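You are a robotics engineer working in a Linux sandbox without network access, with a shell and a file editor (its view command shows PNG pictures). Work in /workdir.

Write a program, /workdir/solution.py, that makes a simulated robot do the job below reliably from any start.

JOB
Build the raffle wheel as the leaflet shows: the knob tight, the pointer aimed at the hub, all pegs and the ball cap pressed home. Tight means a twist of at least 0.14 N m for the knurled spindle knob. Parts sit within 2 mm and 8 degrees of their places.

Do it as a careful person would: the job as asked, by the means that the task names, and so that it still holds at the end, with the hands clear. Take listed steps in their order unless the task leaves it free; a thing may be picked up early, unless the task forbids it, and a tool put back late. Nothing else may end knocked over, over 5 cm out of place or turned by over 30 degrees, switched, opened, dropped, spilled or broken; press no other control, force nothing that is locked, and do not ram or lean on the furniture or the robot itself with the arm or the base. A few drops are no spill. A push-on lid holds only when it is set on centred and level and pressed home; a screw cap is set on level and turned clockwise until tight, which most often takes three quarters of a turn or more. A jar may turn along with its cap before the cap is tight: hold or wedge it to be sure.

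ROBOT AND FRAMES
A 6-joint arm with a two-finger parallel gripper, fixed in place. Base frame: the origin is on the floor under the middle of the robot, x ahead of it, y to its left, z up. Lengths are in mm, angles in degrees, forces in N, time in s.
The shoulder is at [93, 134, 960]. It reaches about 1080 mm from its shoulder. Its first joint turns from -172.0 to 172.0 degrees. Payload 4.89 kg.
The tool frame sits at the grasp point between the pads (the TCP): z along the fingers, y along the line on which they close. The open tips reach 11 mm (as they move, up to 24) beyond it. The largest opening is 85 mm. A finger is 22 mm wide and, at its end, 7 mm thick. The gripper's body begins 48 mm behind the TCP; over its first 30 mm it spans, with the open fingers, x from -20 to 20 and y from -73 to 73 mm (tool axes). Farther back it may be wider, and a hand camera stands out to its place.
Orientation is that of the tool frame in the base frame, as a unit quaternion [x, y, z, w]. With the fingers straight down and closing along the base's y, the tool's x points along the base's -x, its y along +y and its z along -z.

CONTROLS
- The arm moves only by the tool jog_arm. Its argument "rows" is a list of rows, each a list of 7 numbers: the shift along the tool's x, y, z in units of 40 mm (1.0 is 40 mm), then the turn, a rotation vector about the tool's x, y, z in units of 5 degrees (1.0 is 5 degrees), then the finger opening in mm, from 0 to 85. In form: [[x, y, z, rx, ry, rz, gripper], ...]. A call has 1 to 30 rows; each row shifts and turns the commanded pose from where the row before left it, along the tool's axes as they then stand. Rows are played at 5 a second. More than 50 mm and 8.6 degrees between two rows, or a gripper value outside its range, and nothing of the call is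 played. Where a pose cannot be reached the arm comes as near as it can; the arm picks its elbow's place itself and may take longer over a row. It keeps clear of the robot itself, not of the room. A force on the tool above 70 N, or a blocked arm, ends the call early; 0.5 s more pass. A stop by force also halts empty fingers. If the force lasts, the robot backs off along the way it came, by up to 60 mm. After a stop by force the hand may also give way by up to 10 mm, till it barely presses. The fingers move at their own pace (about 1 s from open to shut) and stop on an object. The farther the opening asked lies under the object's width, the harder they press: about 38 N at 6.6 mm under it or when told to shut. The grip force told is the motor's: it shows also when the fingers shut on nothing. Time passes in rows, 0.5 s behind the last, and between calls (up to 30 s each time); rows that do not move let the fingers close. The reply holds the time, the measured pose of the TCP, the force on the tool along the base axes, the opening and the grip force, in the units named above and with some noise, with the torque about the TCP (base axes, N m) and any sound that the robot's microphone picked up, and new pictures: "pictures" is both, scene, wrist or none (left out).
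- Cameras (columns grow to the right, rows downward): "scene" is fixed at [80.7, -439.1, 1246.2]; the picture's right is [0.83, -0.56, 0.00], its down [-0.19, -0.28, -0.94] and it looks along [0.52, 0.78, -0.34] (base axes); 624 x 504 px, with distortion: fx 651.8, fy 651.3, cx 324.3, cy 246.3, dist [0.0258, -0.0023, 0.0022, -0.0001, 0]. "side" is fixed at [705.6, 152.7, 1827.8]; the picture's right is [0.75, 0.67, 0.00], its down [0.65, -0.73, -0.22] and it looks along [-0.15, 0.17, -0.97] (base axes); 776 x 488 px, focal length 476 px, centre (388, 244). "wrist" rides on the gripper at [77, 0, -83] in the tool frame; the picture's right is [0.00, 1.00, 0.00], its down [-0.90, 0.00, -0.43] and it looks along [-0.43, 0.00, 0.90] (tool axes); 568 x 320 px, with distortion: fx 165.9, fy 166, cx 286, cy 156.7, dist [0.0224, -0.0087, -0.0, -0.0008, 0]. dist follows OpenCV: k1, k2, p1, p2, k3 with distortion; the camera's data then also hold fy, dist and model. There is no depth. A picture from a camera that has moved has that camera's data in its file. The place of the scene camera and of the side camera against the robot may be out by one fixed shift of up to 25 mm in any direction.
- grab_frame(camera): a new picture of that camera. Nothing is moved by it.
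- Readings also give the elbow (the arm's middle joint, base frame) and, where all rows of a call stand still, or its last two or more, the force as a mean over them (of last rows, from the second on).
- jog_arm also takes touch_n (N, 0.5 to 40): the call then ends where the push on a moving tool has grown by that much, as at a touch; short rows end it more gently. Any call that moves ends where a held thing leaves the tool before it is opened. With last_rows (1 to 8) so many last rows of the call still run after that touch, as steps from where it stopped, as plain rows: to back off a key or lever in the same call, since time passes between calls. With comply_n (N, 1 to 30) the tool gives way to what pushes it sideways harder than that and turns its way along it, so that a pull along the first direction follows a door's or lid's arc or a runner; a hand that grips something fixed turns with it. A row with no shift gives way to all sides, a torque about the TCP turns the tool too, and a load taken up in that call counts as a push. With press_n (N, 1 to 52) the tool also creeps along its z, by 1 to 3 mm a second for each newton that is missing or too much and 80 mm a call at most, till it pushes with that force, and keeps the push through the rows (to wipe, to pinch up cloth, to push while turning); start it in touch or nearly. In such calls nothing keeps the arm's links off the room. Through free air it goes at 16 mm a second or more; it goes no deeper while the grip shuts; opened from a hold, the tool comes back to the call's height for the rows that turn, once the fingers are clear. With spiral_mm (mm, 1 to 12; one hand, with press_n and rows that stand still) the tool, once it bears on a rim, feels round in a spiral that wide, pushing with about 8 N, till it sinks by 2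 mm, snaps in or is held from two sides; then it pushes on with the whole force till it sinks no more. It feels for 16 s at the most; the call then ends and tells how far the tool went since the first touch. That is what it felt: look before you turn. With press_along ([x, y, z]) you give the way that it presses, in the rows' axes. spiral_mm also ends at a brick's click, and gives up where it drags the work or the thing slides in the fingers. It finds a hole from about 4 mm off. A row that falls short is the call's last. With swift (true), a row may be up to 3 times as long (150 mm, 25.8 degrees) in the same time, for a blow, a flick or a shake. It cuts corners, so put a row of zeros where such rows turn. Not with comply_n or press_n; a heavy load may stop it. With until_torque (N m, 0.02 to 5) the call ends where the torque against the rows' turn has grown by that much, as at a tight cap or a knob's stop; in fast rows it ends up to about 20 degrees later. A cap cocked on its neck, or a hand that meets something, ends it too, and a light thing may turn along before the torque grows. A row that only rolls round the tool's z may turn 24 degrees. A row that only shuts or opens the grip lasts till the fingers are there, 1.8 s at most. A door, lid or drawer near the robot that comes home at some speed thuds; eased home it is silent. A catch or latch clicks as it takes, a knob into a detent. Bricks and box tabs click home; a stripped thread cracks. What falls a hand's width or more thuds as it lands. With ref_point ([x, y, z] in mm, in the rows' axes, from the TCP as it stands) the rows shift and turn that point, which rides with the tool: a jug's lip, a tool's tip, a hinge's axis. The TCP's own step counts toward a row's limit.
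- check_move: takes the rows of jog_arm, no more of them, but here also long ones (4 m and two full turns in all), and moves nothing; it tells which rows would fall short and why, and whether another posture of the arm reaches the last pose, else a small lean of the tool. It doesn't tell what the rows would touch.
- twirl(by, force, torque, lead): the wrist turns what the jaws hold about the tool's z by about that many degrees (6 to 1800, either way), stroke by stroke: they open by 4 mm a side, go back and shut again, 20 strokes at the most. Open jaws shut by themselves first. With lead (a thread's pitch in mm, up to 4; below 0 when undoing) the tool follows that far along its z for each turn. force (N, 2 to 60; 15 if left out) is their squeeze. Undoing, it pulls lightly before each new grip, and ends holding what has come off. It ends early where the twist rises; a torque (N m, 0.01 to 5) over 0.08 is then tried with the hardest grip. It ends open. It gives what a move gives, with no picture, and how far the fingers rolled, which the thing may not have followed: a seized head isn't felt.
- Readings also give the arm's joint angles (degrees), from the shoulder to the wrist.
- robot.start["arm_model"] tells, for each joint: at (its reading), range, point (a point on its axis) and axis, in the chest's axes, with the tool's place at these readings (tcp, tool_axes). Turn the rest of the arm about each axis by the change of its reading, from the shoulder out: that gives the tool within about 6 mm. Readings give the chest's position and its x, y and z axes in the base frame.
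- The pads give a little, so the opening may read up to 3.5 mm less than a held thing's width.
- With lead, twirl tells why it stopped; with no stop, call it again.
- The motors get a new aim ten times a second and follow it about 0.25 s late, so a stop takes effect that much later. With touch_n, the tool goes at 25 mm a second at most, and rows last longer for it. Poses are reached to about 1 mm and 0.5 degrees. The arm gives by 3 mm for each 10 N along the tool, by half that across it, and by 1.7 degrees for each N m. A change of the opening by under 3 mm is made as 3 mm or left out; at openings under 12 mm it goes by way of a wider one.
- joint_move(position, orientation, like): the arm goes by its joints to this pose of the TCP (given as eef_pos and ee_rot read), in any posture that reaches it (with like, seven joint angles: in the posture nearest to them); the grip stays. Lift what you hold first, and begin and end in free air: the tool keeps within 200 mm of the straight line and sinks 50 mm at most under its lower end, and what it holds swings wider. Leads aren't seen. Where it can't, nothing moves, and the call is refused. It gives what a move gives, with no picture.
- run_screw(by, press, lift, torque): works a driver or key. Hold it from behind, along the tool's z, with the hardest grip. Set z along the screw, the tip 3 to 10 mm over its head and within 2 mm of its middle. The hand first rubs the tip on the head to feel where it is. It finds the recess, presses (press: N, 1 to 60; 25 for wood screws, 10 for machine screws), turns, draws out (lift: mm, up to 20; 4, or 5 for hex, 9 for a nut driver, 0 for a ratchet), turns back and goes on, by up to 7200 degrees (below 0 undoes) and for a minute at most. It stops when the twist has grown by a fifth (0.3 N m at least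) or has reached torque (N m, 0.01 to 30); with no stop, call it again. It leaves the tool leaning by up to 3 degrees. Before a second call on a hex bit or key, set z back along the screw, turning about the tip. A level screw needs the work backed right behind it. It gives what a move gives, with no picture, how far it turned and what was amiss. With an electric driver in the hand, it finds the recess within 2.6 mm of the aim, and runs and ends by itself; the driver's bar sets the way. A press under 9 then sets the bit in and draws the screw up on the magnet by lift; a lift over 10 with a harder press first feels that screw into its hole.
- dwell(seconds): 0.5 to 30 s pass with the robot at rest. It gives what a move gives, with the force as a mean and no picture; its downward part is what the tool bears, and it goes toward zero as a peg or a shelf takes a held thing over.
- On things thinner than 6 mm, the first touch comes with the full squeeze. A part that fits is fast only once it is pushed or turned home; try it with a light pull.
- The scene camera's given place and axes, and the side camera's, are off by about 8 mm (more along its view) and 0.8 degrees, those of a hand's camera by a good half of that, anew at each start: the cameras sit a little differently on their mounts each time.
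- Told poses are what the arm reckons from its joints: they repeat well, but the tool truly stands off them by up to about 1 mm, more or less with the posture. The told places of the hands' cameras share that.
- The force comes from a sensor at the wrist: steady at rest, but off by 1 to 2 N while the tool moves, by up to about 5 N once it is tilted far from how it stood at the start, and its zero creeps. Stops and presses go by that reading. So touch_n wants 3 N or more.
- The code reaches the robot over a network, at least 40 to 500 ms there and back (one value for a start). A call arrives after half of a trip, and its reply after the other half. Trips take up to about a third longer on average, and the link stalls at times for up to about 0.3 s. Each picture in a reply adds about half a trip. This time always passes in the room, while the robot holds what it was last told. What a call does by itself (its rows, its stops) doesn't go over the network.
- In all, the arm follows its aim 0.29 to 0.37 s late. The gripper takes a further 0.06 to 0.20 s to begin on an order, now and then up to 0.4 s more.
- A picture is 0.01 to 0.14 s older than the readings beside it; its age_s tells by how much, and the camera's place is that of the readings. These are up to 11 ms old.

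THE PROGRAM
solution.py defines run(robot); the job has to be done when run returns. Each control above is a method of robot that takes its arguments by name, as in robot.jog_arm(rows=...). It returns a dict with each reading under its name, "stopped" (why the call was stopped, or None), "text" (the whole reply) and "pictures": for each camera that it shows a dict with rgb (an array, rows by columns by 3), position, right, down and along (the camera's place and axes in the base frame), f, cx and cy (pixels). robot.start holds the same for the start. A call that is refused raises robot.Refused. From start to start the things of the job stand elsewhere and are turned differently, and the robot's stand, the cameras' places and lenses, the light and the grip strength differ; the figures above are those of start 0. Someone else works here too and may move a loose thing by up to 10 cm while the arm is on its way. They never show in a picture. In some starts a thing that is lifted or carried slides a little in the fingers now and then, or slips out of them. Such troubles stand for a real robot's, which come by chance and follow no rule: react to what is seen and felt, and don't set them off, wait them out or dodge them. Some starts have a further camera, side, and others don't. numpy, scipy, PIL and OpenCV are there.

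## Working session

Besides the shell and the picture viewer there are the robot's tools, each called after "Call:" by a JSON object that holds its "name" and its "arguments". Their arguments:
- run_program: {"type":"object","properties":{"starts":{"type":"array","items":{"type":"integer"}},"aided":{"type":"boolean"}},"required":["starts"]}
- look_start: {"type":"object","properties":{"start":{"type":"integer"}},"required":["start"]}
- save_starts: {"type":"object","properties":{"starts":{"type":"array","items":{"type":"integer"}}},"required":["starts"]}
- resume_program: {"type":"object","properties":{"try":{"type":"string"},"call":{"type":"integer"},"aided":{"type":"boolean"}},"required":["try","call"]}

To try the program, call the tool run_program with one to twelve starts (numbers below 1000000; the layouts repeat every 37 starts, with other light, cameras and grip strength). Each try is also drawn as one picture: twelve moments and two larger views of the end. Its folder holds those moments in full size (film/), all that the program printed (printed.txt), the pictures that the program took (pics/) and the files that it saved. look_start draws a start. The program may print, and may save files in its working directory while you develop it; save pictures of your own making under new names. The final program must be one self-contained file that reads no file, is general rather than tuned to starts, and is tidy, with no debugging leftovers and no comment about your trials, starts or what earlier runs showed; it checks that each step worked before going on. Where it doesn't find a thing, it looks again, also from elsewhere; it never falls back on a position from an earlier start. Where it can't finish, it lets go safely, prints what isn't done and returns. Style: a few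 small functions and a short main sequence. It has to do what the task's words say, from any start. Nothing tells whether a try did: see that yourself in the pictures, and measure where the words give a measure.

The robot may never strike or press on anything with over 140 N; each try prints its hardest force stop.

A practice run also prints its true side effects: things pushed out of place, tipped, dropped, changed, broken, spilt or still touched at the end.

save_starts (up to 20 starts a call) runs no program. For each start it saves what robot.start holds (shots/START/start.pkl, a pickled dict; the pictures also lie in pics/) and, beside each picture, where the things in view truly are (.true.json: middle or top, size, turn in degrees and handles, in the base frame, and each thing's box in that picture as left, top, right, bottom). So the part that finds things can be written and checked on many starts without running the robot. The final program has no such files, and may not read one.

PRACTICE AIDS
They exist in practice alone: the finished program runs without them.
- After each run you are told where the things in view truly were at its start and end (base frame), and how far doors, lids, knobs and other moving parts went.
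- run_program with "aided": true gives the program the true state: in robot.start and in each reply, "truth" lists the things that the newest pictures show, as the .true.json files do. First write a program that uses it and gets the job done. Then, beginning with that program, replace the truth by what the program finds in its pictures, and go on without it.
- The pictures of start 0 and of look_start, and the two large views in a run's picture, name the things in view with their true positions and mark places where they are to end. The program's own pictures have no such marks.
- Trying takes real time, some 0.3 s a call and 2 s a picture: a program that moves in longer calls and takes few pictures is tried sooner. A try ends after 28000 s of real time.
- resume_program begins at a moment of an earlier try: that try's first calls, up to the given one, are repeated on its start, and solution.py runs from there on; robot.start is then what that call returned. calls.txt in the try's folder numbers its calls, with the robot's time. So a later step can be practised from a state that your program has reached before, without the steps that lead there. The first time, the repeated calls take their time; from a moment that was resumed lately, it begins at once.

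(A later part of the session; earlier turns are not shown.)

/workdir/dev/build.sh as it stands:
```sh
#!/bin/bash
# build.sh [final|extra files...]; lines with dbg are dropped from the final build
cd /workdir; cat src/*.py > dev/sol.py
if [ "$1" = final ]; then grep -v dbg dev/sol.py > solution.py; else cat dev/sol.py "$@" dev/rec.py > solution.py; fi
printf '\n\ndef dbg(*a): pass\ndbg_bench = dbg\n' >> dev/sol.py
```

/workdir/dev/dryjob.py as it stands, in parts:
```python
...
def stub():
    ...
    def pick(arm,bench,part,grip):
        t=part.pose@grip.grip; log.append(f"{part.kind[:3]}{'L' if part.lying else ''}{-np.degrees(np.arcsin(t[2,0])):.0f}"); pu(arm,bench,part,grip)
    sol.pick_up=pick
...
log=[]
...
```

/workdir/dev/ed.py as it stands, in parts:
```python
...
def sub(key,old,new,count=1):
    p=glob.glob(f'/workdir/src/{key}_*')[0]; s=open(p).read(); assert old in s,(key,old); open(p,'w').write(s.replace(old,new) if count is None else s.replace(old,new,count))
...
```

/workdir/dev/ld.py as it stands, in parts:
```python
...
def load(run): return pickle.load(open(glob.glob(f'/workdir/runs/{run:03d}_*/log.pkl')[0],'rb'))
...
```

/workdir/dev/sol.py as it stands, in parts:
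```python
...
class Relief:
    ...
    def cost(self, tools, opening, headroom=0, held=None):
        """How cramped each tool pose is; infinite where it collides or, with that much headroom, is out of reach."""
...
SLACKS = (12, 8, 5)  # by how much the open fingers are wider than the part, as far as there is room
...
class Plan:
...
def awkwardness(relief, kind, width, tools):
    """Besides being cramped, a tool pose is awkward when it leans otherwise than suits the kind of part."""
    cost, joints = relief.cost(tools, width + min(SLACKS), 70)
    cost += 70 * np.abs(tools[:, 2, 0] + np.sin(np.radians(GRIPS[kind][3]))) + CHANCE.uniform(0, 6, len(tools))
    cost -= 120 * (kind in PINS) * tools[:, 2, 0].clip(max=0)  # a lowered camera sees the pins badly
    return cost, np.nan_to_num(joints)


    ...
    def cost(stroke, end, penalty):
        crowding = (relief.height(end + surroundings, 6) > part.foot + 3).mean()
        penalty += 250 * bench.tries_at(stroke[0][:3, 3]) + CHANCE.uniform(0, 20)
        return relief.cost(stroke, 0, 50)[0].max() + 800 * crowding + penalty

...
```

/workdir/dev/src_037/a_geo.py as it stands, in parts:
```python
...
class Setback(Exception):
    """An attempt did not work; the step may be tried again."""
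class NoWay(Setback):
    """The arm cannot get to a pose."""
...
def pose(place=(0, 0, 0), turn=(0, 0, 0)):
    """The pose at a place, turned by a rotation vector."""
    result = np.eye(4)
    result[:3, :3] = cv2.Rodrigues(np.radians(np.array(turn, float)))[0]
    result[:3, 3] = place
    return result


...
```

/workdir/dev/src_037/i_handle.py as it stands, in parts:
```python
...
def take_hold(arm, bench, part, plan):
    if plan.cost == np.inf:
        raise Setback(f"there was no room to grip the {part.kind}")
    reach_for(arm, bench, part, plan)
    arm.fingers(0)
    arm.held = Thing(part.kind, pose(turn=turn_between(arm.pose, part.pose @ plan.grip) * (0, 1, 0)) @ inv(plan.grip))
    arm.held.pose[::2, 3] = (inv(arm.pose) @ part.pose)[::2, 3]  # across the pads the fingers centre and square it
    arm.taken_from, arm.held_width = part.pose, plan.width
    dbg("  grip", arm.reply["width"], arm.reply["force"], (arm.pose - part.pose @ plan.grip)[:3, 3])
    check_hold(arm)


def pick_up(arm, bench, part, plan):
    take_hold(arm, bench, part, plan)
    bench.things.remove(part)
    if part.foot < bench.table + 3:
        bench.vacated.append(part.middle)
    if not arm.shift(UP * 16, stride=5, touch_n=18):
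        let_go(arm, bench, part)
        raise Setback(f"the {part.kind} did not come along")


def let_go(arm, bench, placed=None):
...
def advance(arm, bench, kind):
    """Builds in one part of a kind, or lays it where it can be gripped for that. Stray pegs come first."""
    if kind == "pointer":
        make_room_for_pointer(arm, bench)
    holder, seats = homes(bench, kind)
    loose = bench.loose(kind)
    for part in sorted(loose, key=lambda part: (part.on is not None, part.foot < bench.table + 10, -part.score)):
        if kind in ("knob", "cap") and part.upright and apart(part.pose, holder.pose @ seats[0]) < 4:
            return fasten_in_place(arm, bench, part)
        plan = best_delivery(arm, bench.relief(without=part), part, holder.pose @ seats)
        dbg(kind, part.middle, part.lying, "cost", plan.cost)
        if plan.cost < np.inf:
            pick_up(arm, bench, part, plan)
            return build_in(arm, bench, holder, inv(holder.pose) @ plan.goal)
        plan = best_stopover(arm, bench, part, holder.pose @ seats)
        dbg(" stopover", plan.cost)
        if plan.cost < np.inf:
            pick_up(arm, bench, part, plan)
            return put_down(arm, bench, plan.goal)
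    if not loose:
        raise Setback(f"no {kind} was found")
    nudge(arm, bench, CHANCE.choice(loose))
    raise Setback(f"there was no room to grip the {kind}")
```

```bash
cd /workdir; for r in 255,273 329,338 394,403 460,469 525,548 606,640; do sed -n ${r}p runs/037_start363/calls.txt | awk '{printf "%s:%s:%s ", $1,$2,substr($4,1,4)}'; echo; done; python - <<'E'
import json,glob,os
calls=[l.split() for l in open('/workdir/runs/037_start363/calls.txt')]
g=[c for c in calls if c[3]=='grab_frame']
fs=sorted(glob.glob('/workdir/runs/037_start363/pics/*_wrist.json'),key=lambda f:int(os.path.basename(f).split('_')[0]))[1:]
for c,f in zip(g,fs):
    n=int(c[0])
    if 308<n<334 or 374<n<399 or 438<n<465 or 504<n<530:
        d=json.load(open(f)); p=d['position'];a=d['along']; print(c[0],[round(x) for x in p[:2]],end='; ')
E
```

```text
255:644.6:jog_ 256:646.3:jog_ 257:658.2:jog_ 258:658.4:grab 259:659.8:jog_ 260:660.0:grab 261:662.0:jog_ 262:664.6:jog_ 263:666.2:jog_ 264:667.9:jog_ 265:671.4:jog_ 266:673.8:jog_ 267:675.2:jog_ 268:676.8:jog_ 269:686.1:jog_ 270:687.2:jog_ 271:688.8:jog_ 272:691.9:jog_ 273:692.1:grab 
329:795.4:grab 330:799.4:jog_ 331:799.6:grab 332:805.4:jog_ 333:805.7:grab 334:815.1:jog_ 335:816.3:jog_ 336:817.9:jog_ 337:822.4:jog_ 338:822.6:grab 
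394:926.2:grab 395:931.0:jog_ 396:931.2:grab 397:934.3:jog_ 398:934.5:grab 399:945.2:jog_ 400:946.4:jog_ 401:948.0:jog_ 402:952.9:jog_ 403:953.1:grab 
460:1061.3:grab 461:1065.3:jog_ 462:1065.5:grab 463:1071.4:jog_ 464:1071.6:grab 465:1081.5:jog_ 466:1082.7:jog_ 467:1084.3:jog_ 468:1088.4:jog_ 469:1088.6:grab 
525:1194.7:grab 526:1198.6:jog_ 527:1198.8:grab 528:1202.7:jog_ 529:1202.9:grab 530:1217.7:jog_ 531:1220.0:jog_ 532:1220.2:grab 533:1221.6:jog_ 534:1221.8:grab 535:1223.8:jog_ 536:1226.5:jog_ 537:1228.2:jog_ 538:1229.8:jog_ 539:1236.1:jog_ 540:1239.0:jog_ 541:1240.4:jog_ 542:1242.1:jog_ 543:1250.2:jog_ 544:1251.4:jog_ 545:1253.0:jog_ 546:1257.4:jog_ 547:1257.6:grab 548:1260.1:jog_ 
606:1403.3:jog_ 607:1403.6:grab 608:1419.5:jog_ 609:1419.8:grab 610:1421.2:jog_ 611:1421.5:grab 612:1423.5:jog_ 613:1426.3:jog_ 614:1427.8:jog_ 615:1429.4:jog_ 616:1429.6:grab 617:1434.7:jog_ 618:1434.9:grab 619:1436.4:jog_ 620:1439.3:jog_ 621:1439.5:grab 622:1441.0:jog_ 623:1442.0:jog_ 624:1443.0:jog_ 625:1444.1:jog_ 626:1445.1:jog_ 627:1446.1:jog_ 628:1447.1:jog_ 629:1448.2:jog_ 630:1449.2:jog_ 631:1450.2:jog_ 632:1451.3:jog_ 633:1452.3:jog_ 634:1454.4:jog_ 635:1456.0:jog_ 636:1475.9:jog_ 637:1476.1:grab 638:1477.7:jog_ 639:1478.0:grab 640:1480.0:jog_ 
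309 [512, 530]; 311 [745, 482]; 313 [710, 425]; 315 [695, 580]; 317 [619, 444]; 319 [707, 384]; 321 [589, 334]; 323 [813, 562]; 325 [843, 466]; 327 [725, 622]; 329 [524, 623]; 331 [533, 631]; 333 [533, 613]; 376 [532, 614]; 378 [541, 623]; 380 [533, 630]; 382 [808, 571]; 384 [845, 464]; 386 [742, 493]; 388 [741, 484]; 390 [725, 469]; 392 [670, 566]; 394 [620, 444]; 396 [709, 384]; 398 [589, 335]; 439 [607, 451]; 441 [816, 560]; 444 [725, 620]; 446 [846, 569]; 448 [739, 493]; 450 [672, 490]; 452 [799, 400]; 454 [590, 333]; 456 [625, 435]; 458 [607, 439]; 460 [522, 621]; 462 [530, 631]; 464 [534, 614]; 505 [674, 449]; 507 [746, 483]; 509 [710, 425]; 511 [695, 583]; 513 [522, 622]; 515 [533, 631]; 517 [532, 614]; 519 [812, 563]; 521 [844, 466]; 523 [725, 621]; 525 [619, 445]; 527 [710, 383]; 529 [591, 334]; 
```

```bash
cd /workdir; grep -n "pick_up\|take_hold\|NoWay" src/*.py; cat dev/ed.py; sed -n 140,344p src/i_handle.py
```

```text
src/a_geo.py:23:class NoWay(Setback):
src/f_bench.py:148:        raise NoWay("there is no free way for the arm")
src/f_bench.py:152:        raise Setback(arm.reply["stopped"]) if arm.reply["stopped"] else NoWay("the arm fell short")
src/f_bench.py:169:            with suppress(NoWay):
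src/g_survey.py:59:        with suppress(NoWay):
src/i_handle.py:48:def take_hold(arm, bench, part, plan):
src/i_handle.py:60:def pick_up(arm, bench, part, plan):
src/i_handle.py:61:    take_hold(arm, bench, part, plan)
src/i_handle.py:224:    take_hold(arm, bench, peg, best_grip(arm, bench.relief(without=peg), peg, peg.pose[None]))
src/i_handle.py:317:        take_hold(arm, bench, part, best_delivery(arm, bench.relief(without=part), part, part.pose[None]))
src/i_handle.py:336:        take_hold(arm, bench, wheel, plan)
src/i_handle.py:356:            pick_up(arm, bench, part, plan)
src/i_handle.py:361:            pick_up(arm, bench, part, plan)
import glob
def sub(key,old,new,count=1):
    p=glob.glob(f'/workdir/src/{key}_*')[0]; s=open(p).read(); assert old in s,(key,old); open(p,'w').write(s.replace(old,new) if count is None else s.replace(old,new,count))
def between(key,a,b,new):
    p=glob.glob(f'/workdir/src/{key}_*')[0]; s=open(p).read(); i=s.index(a); j=s.index(b,i+1) if b else len(s); open(p,'w').write(s[:i]+new+s[j:])
def find_pin(bench, view, kind):
    """Measures the base by its outline, and more finely by the top of the spindle or the post."""
    base = bench.one("base")
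    seen = measure(bench, [deepcopy(view)], base)
    pin = surest(fit_pin(view, start, kind) for start in (base, seen))
    dbg("  pin", pin.score, (pin.pose - base.pose)[:3, 3], "base", seen.score, (seen.pose - base.pose)[:3, 3])
    if seen.score < 0.4 and pin.score < 0.53:
        raise Setback("the base is not where it was")
    bench.move(base, (pin if pin.score > 0.35 else seen).pose @ inv(base.pose))


def line_up(arm, bench, holder, seat):
    """Measures the seat and holds the part just over it; returns the tool's pose for the part at home."""
    pin = PINS.get(arm.held.kind)
    entry = SOLIDS[pin][-1][:, 2].max() - seat[2, 3] if pin else SHANK  # how far up the part meets its seat

    def tool():
        return holder.pose @ seat @ inv(arm.held.pose)

    home = (holder.pose @ seat)[:3, 3]
    travel(arm, bench, vantage(arm, bench, raised(tool(), bench.table + 95 - home[2]), home + UP * entry), settle=6)
    view = look_past_load(arm)
    if pin:
        find_pin(bench, view, pin)
    else:
        refresh(bench, [view], holder, ROCKING)
    travel(arm, bench, raised(tool(), entry + 8), settle=6, guarded=True)
    views = [view, look_past_load(arm)]
    if not pin:
        refresh(bench, views, holder, ROCKING)
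    return tool()


def slides_on(arm, tool, kind):
    """Lowers a loose part: the knob as far as its thread, a thin one only till the fingertips are nearly down."""
    end, enough = {"collar": (2, 8), "wheel": (-2, 2.2), "washer": (1.5, 3.5), "knob": (0, 9.5)}.get(kind, (-2, 4))
    for force in (5, 9):
        height = end + lower(arm, raised(tool, end), force + 3 * (kind == "wheel"), 2.5)
        dbg("   slide", force, height, arm.reply["force"])
        if height < enough:
            return True
    return False


def press(arm, tool, limit, deepest):
    """Goes down step by step till the part snaps in or resists; returns how far it sank under load."""
    unloaded, heights, push = arm.reply["force"][2], [], 0
    while push < limit and arm.pose[2, 3] > tool[2, 3] + deepest and "snap" not in arm.heard and len(heights) < 25:
        if not arm.shift(-UP * np.clip((limit + 1 - push) / 4, 1.1, 2.5)):
            break
        push = arm.reply["force"][2] - unloaded
        heights += [arm.pose[2, 3]] * bool(heights or push > 2.5)
        dbg("   press", limit, arm.pose[2, 3] - tool[2, 3], push, arm.heard)
    return np.ptp(heights or [0])


def sinks_in(arm, tool, kind):
    """Tries a peg or the cap with a push that cannot slide it in the fingers; if it enters, it is pushed on."""
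    force, doubt, beyond = (22, 4.5, 1) if arm.held else (48, 2.5, 3)
    unloaded = arm.reply["force"][2]
    if press(arm, tool, 8, -1) < 1.5 and arm.pose[2, 3] - tool[2, 3] > SHANK - SAG[kind] - doubt:
        return False
    press(arm, tool, force, -SAG[kind] - beyond)
    if kind == "cap" and "snap" not in arm.heard and arm.reply["force"][2] < unloaded + 3:
        raise Setback("the cap did not meet its pin")
    return True


def press_top(arm, bench, part):
    """Presses on a part's top with the shut fingertips."""
    top = carry(part.pose, UP * SOLIDS[part.kind][-1][:, 2].max())
    choices = list(product(range(0, 360, 30), (0, 15)))
    tools = [hand_pose(top, yaw, lean) @ pose(-UP * fingertip(0)) for yaw, lean in choices]
    cost, joints = bench.relief(without=part).cost(tools, 0, 50)
    cost += [9 * lean for _, lean in choices] + 0.2 * np.nan_to_num(np.abs(joints - arm.joints).max(1))
    arm.opening, tool = 0, tools[np.argmin(cost + CHANCE.uniform(0, 20, len(tools)))]
    travel(arm, bench, raised(tool, 10), settle=6, guarded=True)
    sinks_in(arm, tool, part.kind)
    arm.shift(UP * 40, stride=10)


def straighten(arm, bench, peg):
    """Shuts the fingers on a peg that has jammed aslant, half way home."""
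    peg.pose = raised(peg.pose, SHANK / 2)
    take_hold(arm, bench, peg, best_grip(arm, bench.relief(without=peg), peg, peg.pose[None]))
    let_go(arm, bench)
    peg.pose = raised(peg.pose, -SHANK / 2)


def press_home(arm, bench, part):
    home = part.pose
    for _ in range(4):
        press_top(arm, bench, part)
        if "snap" in arm.heard:
            part.pose = home
            return
        if part.kind == "peg":
            straighten(arm, bench, part)
    raise Setback(f"the {part.kind} did not snap home")


def tighten(arm):
    """Screws the held knob down till the wrist feels it tight; the hand, which creeps as it regrips, is set back."""
    start, pitch, thread = arm.pose, 1.25, 7
    for turns in range(2, 14, 2):
        arm.reply = arm.robot.twirl(by=720, force=15, torque=0.2, lead=pitch)
        dbg("   twirl", arm.reply["stopped"], (arm.pose - start)[:3, 3])
        if arm.reply["stopped"]:
            break
        arm.opening = arm.reply["width"]
        arm.shift((start - arm.pose)[:3, 3] - UP * min(pitch * turns, thread), stride=2, touch_n=5)
    if "torque asked" not in str(arm.reply["stopped"]):
        raise Setback("the knob did not get tight")


def likeliest_offset(expected, misses, scale):
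    """Where the seat most likely is, along and across the hand, given the offsets at which the part caught."""
    offsets = level_grid(expected, 3 * scale, 0.2 * scale).reshape(-1, 3)
    odds = np.exp(-norm((offsets - expected) / (1.5, 1.1, 1) / scale, axis=1) ** 2)
    for miss in misses:
        odds *= 1 - 0.9 * np.exp(-norm((offsets - miss) / scale, axis=1) ** 2)
    return offsets[odds.argmax()]


def feel_home(arm, bench, holder, seat):
    """Takes the held part home; where it catches, it is lifted off and tried a little to the side."""
    kind, misses = arm.held.kind, []
    goes_home, scale = (sinks_in, 1) if kind in SAG else (slides_on, 0.7)
    for _ in range(10):
        tool = line_up(arm, bench, holder, seat)
        above, axes = arm.pose[2, 3] - tool[2, 3], level(yaw=heading(tool[:, 1]) - 90)[:3, :3]
        expected = arm.offsets.setdefault((kind, round(tool[2, 0] / 0.4)), np.zeros(3))
        aim = pose(axes @ likeliest_offset(expected, misses, scale)) @ tool
        for drop in (3, 4.7, 6.5):  # each step corrects the side error that the last one left
            arm.glide(raised(aim, above - drop), stride=2)
        offset = ((arm.pose - tool) @ arm.held.pose)[:3, 3] @ axes * (1, 1, 0)
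        dbg("   aimed", ((arm.pose - aim) @ arm.held.pose)[:3, 3])
        arm.heard = ""
        is_home = goes_home(arm, aim, kind)
        dbg("   try", offset[0], offset[1], is_home, ((arm.pose - aim) @ arm.held.pose)[:3, 3], arm.reply["force"])
        check_hold(arm)
        if is_home:
            expected += (offset - expected) / (2 if misses else 4)
            return
        misses.append(offset)
        arm.shift(UP * (tool[2, 3] + above - arm.pose[2, 3]), stride=6)
    raise Setback(f"the {kind} did not go home")


def confirm(arm, bench, part):
    """Looks whether a loose-fitting part sits on its pin, as the base may have been shifted at the last moment."""
    view, base = arm.look(), bench.one("base")
    seen, pin = fit([view], part), fit_pin(view, base, PINS[part.kind])
    under = pin if pin.score > 0.5 else fit([hide_others(bench, view, base)], base)
    dbg("  confirm", seen.score, pin.score, under.score, (seen.pose - under.pose @ pose(SEATS[part.kind]))[:3, 3], turn_between(part.pose, seen.pose)[2])
    if min(seen.score, under.score) < 0.3 or apart(seen.pose, under.pose @ pose(SEATS[part.kind])) > 6:
        raise Setback(f"the {part.kind} was not seen in its place")


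def build_in(arm, bench, holder, seat):
    """Fits the held part; it counts as built in only once that has been felt, heard or seen."""
    feel_home(arm, bench, holder, seat)
    part = Thing(arm.held.kind, holder.pose @ seat)
    if part.kind == "knob":
        tighten(arm)
    let_go(arm, bench, part)
    if part.kind in SAG and "snap" not in arm.heard:
        press_home(arm, bench, part)
    if part.kind not in ("knob", *SAG):
        confirm(arm, bench, part)
    part.on = holder


def fasten_in_place(arm, bench, part):
    """Finishes a knob or cap that is on its pin already, as pulling it off might lift the base."""
    base, arm.heard = bench.one("base"), ""
    if part.kind == "knob":
        take_hold(arm, bench, part, best_delivery(arm, bench.relief(without=part), part, part.pose[None]))
        tighten(arm)
        let_go(arm, bench)
    part.pose = base.pose @ pose(SEATS[part.kind])
    if part.kind == "cap":
        press_home(arm, bench, part)
    part.on = base


def make_room_for_pointer(arm, bench):
    """Turns the wheel by its hub, if need be, till the pointer's tongue fits between two pegs."""
    base, wheel = bench.one("base"), bench.one("wheel")
    for _ in range(3):
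        refresh(bench, [look_at(arm, bench, wheel.middle)], wheel, ROCKING)
        error = wrap(heading(base.pose[:, 0]) - heading(wheel.pose[:, 0]), 30)
        dbg("  wheel off by", error)
        if abs(error) < 7:
            return
        plan = best_grip(arm, bench.relief(without=wheel), wheel, wheel.pose[None] @ level(yaw=error))
        take_hold(arm, bench, wheel, plan)
        motion = about(wheel.middle, np.r_[0, 0, 0, 0, 0, error])
        arm.follow([motion @ arm.pose], touch_n=8)
        bench.move(wheel, motion)
        let_go(arm, bench)
    raise Setback("a peg stands in the pointer's way")


def advance(arm, bench, kind):
```

```bash
cd /workdir; python - <<'E'
import sys; sys.path.insert(0,'dev')
from ed import *
sub('h',"relief.cost(tools, width + min(SLACKS), 70)","relief.cost(tools, width + min(SLACKS), 80)")
sub('i','''        raise Setback(f"there was no room to grip the {part.kind}")
    reach_for''','''        raise NoWay(f"there was no room to grip the {part.kind}")
    reach_for''')
sub('i','''def pick_up(arm, bench, part, plan):
    take_hold(arm, bench, part, plan)
''','''def pick_up(arm, bench, part, plan):
    """Lifts a part if the hand can get to it, and tells whether it did."""
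    try:
        take_hold(arm, bench, part, plan)
    except NoWay:
        return False
''')
sub('i','''        raise Setback(f"the {part.kind} did not come along")
''','''        raise Setback(f"the {part.kind} did not come along")
    return True
''')
sub('i','''        if plan.cost < np.inf:
            pick_up(arm, bench, part, plan)
''','''        if pick_up(arm, bench, part, plan):
''',None)
E
sed -n 18,28p src/a_geo.py; tail -25 src/i_handle.py
python - <<'E'
p='/workdir/dev/dryjob.py'; s=open(p).read()
s=s.replace("""        t=part.pose@grip.grip; log.append(f"{part.kind[:3]}{'L' if part.lying else ''}{-np.degrees(np.arcsin(t[2,0])):.0f}"); pu(arm,bench,part,grip)""","""        if grip.cost==np.inf: return False
        t=part.pose@grip.grip; log.append(f"{part.kind[:3]}{'L' if part.lying else ''}{-np.degrees(np.arcsin(t[2,0])):.0f}"); ok=pu(arm,bench,part,grip)
        if not ok: log.append('NOWAY')
        return ok""")
open(p,'w').write(s)
E
dev/build.sh; (timeout 570 python dev/dryjob.py 038_start35* 038_start361 038_start363 038_start364 > /tmp/o1 2>&1 &) ; timeout 570 python dev/dryjob.py 038_start36[5-9] > /tmp/o2 2>&1; cat /tmp/o1 /tmp/o2 | cut -c1-420
```

```text
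class Setback(Exception):
    """An attempt did not work; the step may be tried again."""


class NoWay(Setback):
    """The arm cannot get to a pose."""


# ---------------------------------------------------------------- geometry



def advance(arm, bench, kind):
    """Builds in one part of a kind, or lays it where it can be gripped for that. Stray pegs come first."""
    if kind == "pointer":
        make_room_for_pointer(arm, bench)
    holder, seats = homes(bench, kind)
    loose = bench.loose(kind)
    for part in sorted(loose, key=lambda part: (part.on is not None, part.foot < bench.table + 10, -part.score)):
        if kind in ("knob", "cap") and part.upright and apart(part.pose, holder.pose @ seats[0]) < 4:
            return fasten_in_place(arm, bench, part)
        plan = best_delivery(arm, bench.relief(without=part), part, holder.pose @ seats)
        dbg(kind, part.middle, part.lying, "cost", plan.cost)
        if pick_up(arm, bench, part, plan):
            return build_in(arm, bench, holder, inv(holder.pose) @ plan.goal)
        plan = best_stopover(arm, bench, part, holder.pose @ seats)
        dbg(" stopover", plan.cost)
        if pick_up(arm, bench, part, plan):
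            return put_down(arm, bench, plan.goal)
    if not loose:
        raise Setback(f"no {kind} was found")
    nudge(arm, bench, CHANCE.choice(loose))
    raise Setback(f"there was no room to grip the {kind}")


355 t=592 cpu=21 (9)col0 (9)whe-0 (22)was0 (12)kno-0 (119)pegL30 (127)pegL45 (127)pegL30 (inf)S(297)pegL-30 (132)pegL30 (24)peg-30 (21)peg-30 (23)peg-30 (24)peg-30 (25)peg-30 (23)peg-30 (23)peg-30 (29)peg-30 (51)pil-0 (53)poi-0 (49)cap-15
356 t=586 cpu=20 (11)col-0 (10)whe-0 (8)was0 (8)kno0 (inf)S(149)pegL-30 (132)pegL30 (135)pegL45 (24)peg-30 (21)peg-30 (26)peg-30 (25)peg-30 (21)peg-30 (20)peg-30 (21)peg-30 (26)peg-30 (29)peg-30 (26)peg-30 (92)pil-15 (37)poi0 (46)cap-15
357 t=611 cpu=26 (9)col0 (12)whe0 (21)was-0 (11)kno-0 (inf)S(171)pegL-30 (inf)S(302)pegL-30 (121)pegL30 (124)pegL30 (122)pegL45 (22)peg-30 (28)peg-30 (30)peg-30 (20)peg-30 (26)peg-30 (24)peg-30 (27)peg-30 (25)peg-30 (27)peg-30 (59)pil0 (51)poi0 (55)cap-15
359 t=610 cpu=28 (10)col-0 (10)whe-0 (17)was0 (8)kno-0 (122)pegL30 (203)pegL30 (inf)S(249)pegL-30 (inf)S(172)pegL-30 (125)pegL30 (124)pegL30 (32)peg-30 (23)peg-30 (27)peg-30 (25)peg-30 (24)peg-30 (25)peg-30 (28)peg-30 (29)peg-30 (55)pil0 (50)poi-0 (57)cap-15
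365 t=622 cpu=31 (10)col0 (14)whe0 (11)was-0 (10)kno0 (140)pegL30 (139)pegL45 (inf)S(294)pegL-15 (inf)S(349)pegL-15 (122)pegL45 (119)pegL45 (20)peg-30 (20)peg-30 (20)peg-30 (20)peg-30 (22)peg-30 (20)peg-30 (21)peg-30 (23)peg-30 (49)pil-0 (50)poi0 (46)cap-15
366 t=446 cpu=17 (10)col0 (10)whe-0 (18)was-0 (10)kno-0 (inf)S(148)pegL-30 (120)pegL30 (20)peg-30 (20)peg-30 (24)peg-30 (28)peg-30 (19)peg-30 (20)peg-30 (21)peg-30 (24)peg-30 (27)peg-30 (28)peg-30 SETBACK no peg was found
367 t=469 cpu=16 (14)col-0 (10)whe-0 (47)was-0 (10)kno-0 (inf)S(150)pegL-30 (188)pegL-30 (128)pegL30 (144)pegL30 (25)peg-30 (20)peg-30 (23)peg-30 (25)peg-30 (21)peg-30 (24)peg-30 (24)peg-30 (29)peg-30 SETBACK no peg was found
368 t=613 cpu=26 (65)col-15 (15)whe0 (14)was-0 (10)kno-0 (136)pegL30 (125)pegL30 (126)pegL30 (inf)S(357)pegL-4 (inf)S(181)pegL-45 (123)pegL45 (138)pegL45 (26)peg-30 (20)peg-30 (24)peg-30 (28)peg-30 (24)peg-30 (31)peg-30 (28)peg-30 (47)pil0 (42)poi-0 (48)cap-15
369 t=565 cpu=10 (9)col-0 (10)whe0 (13)was-0 (12)kno-0 (125)pegL30 (304)pegL30 (126)pegL45 (22)peg-30 (20)peg-30 (23)peg-30 (26)peg-30 (22)peg-30 (26)peg-30 (25)peg-30 (27)peg-30 (26)peg-30 (74)pil-15 (50)poi-0 (58)cap-15
```

```bash
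cd /workdir; tail -3 /tmp/o1 | cut -c1-300; dev/build.sh
```

```text
356 t=586 cpu=20 (11)col-0 (10)whe-0 (8)was0 (8)kno0 (inf)S(149)pegL-30 (132)pegL30 (135)pegL45 (24)peg-30 (21)peg-30 (26)peg-30 (25)peg-30 (21)peg-30 (20)peg-30 (21)peg-30 (26)peg-30 (29)peg-30 (26)peg-30 (92)pil-15 (37)poi0 (46)cap-15
357 t=611 cpu=26 (9)col0 (12)whe0 (21)was-0 (11)kno-0 (inf)S(171)pegL-30 (inf)S(302)pegL-30 (121)pegL30 (124)pegL30 (122)pegL45 (22)peg-30 (28)peg-30 (30)peg-30 (20)peg-30 (26)peg-30 (24)peg-30 (27)peg-30 (25)peg-30 (27)peg-30 (59)pil0 (51)poi0 (55)cap-15
359 t=610 cpu=28 (10)col-0 (10)whe-0 (17)was0 (8)kno-0 (122)pegL30 (203)pegL30 (inf)S(249)pegL-30 (inf)S(172)pegL-30 (125)pegL30 (124)pegL30 (32)peg-30 (23)peg-30 (27)peg-30 (25)peg-30 (24)peg-30 (25)peg-30 (28)peg-30 (29)peg-30 (55)pil0 (50)poi-0 (57)cap-15
```

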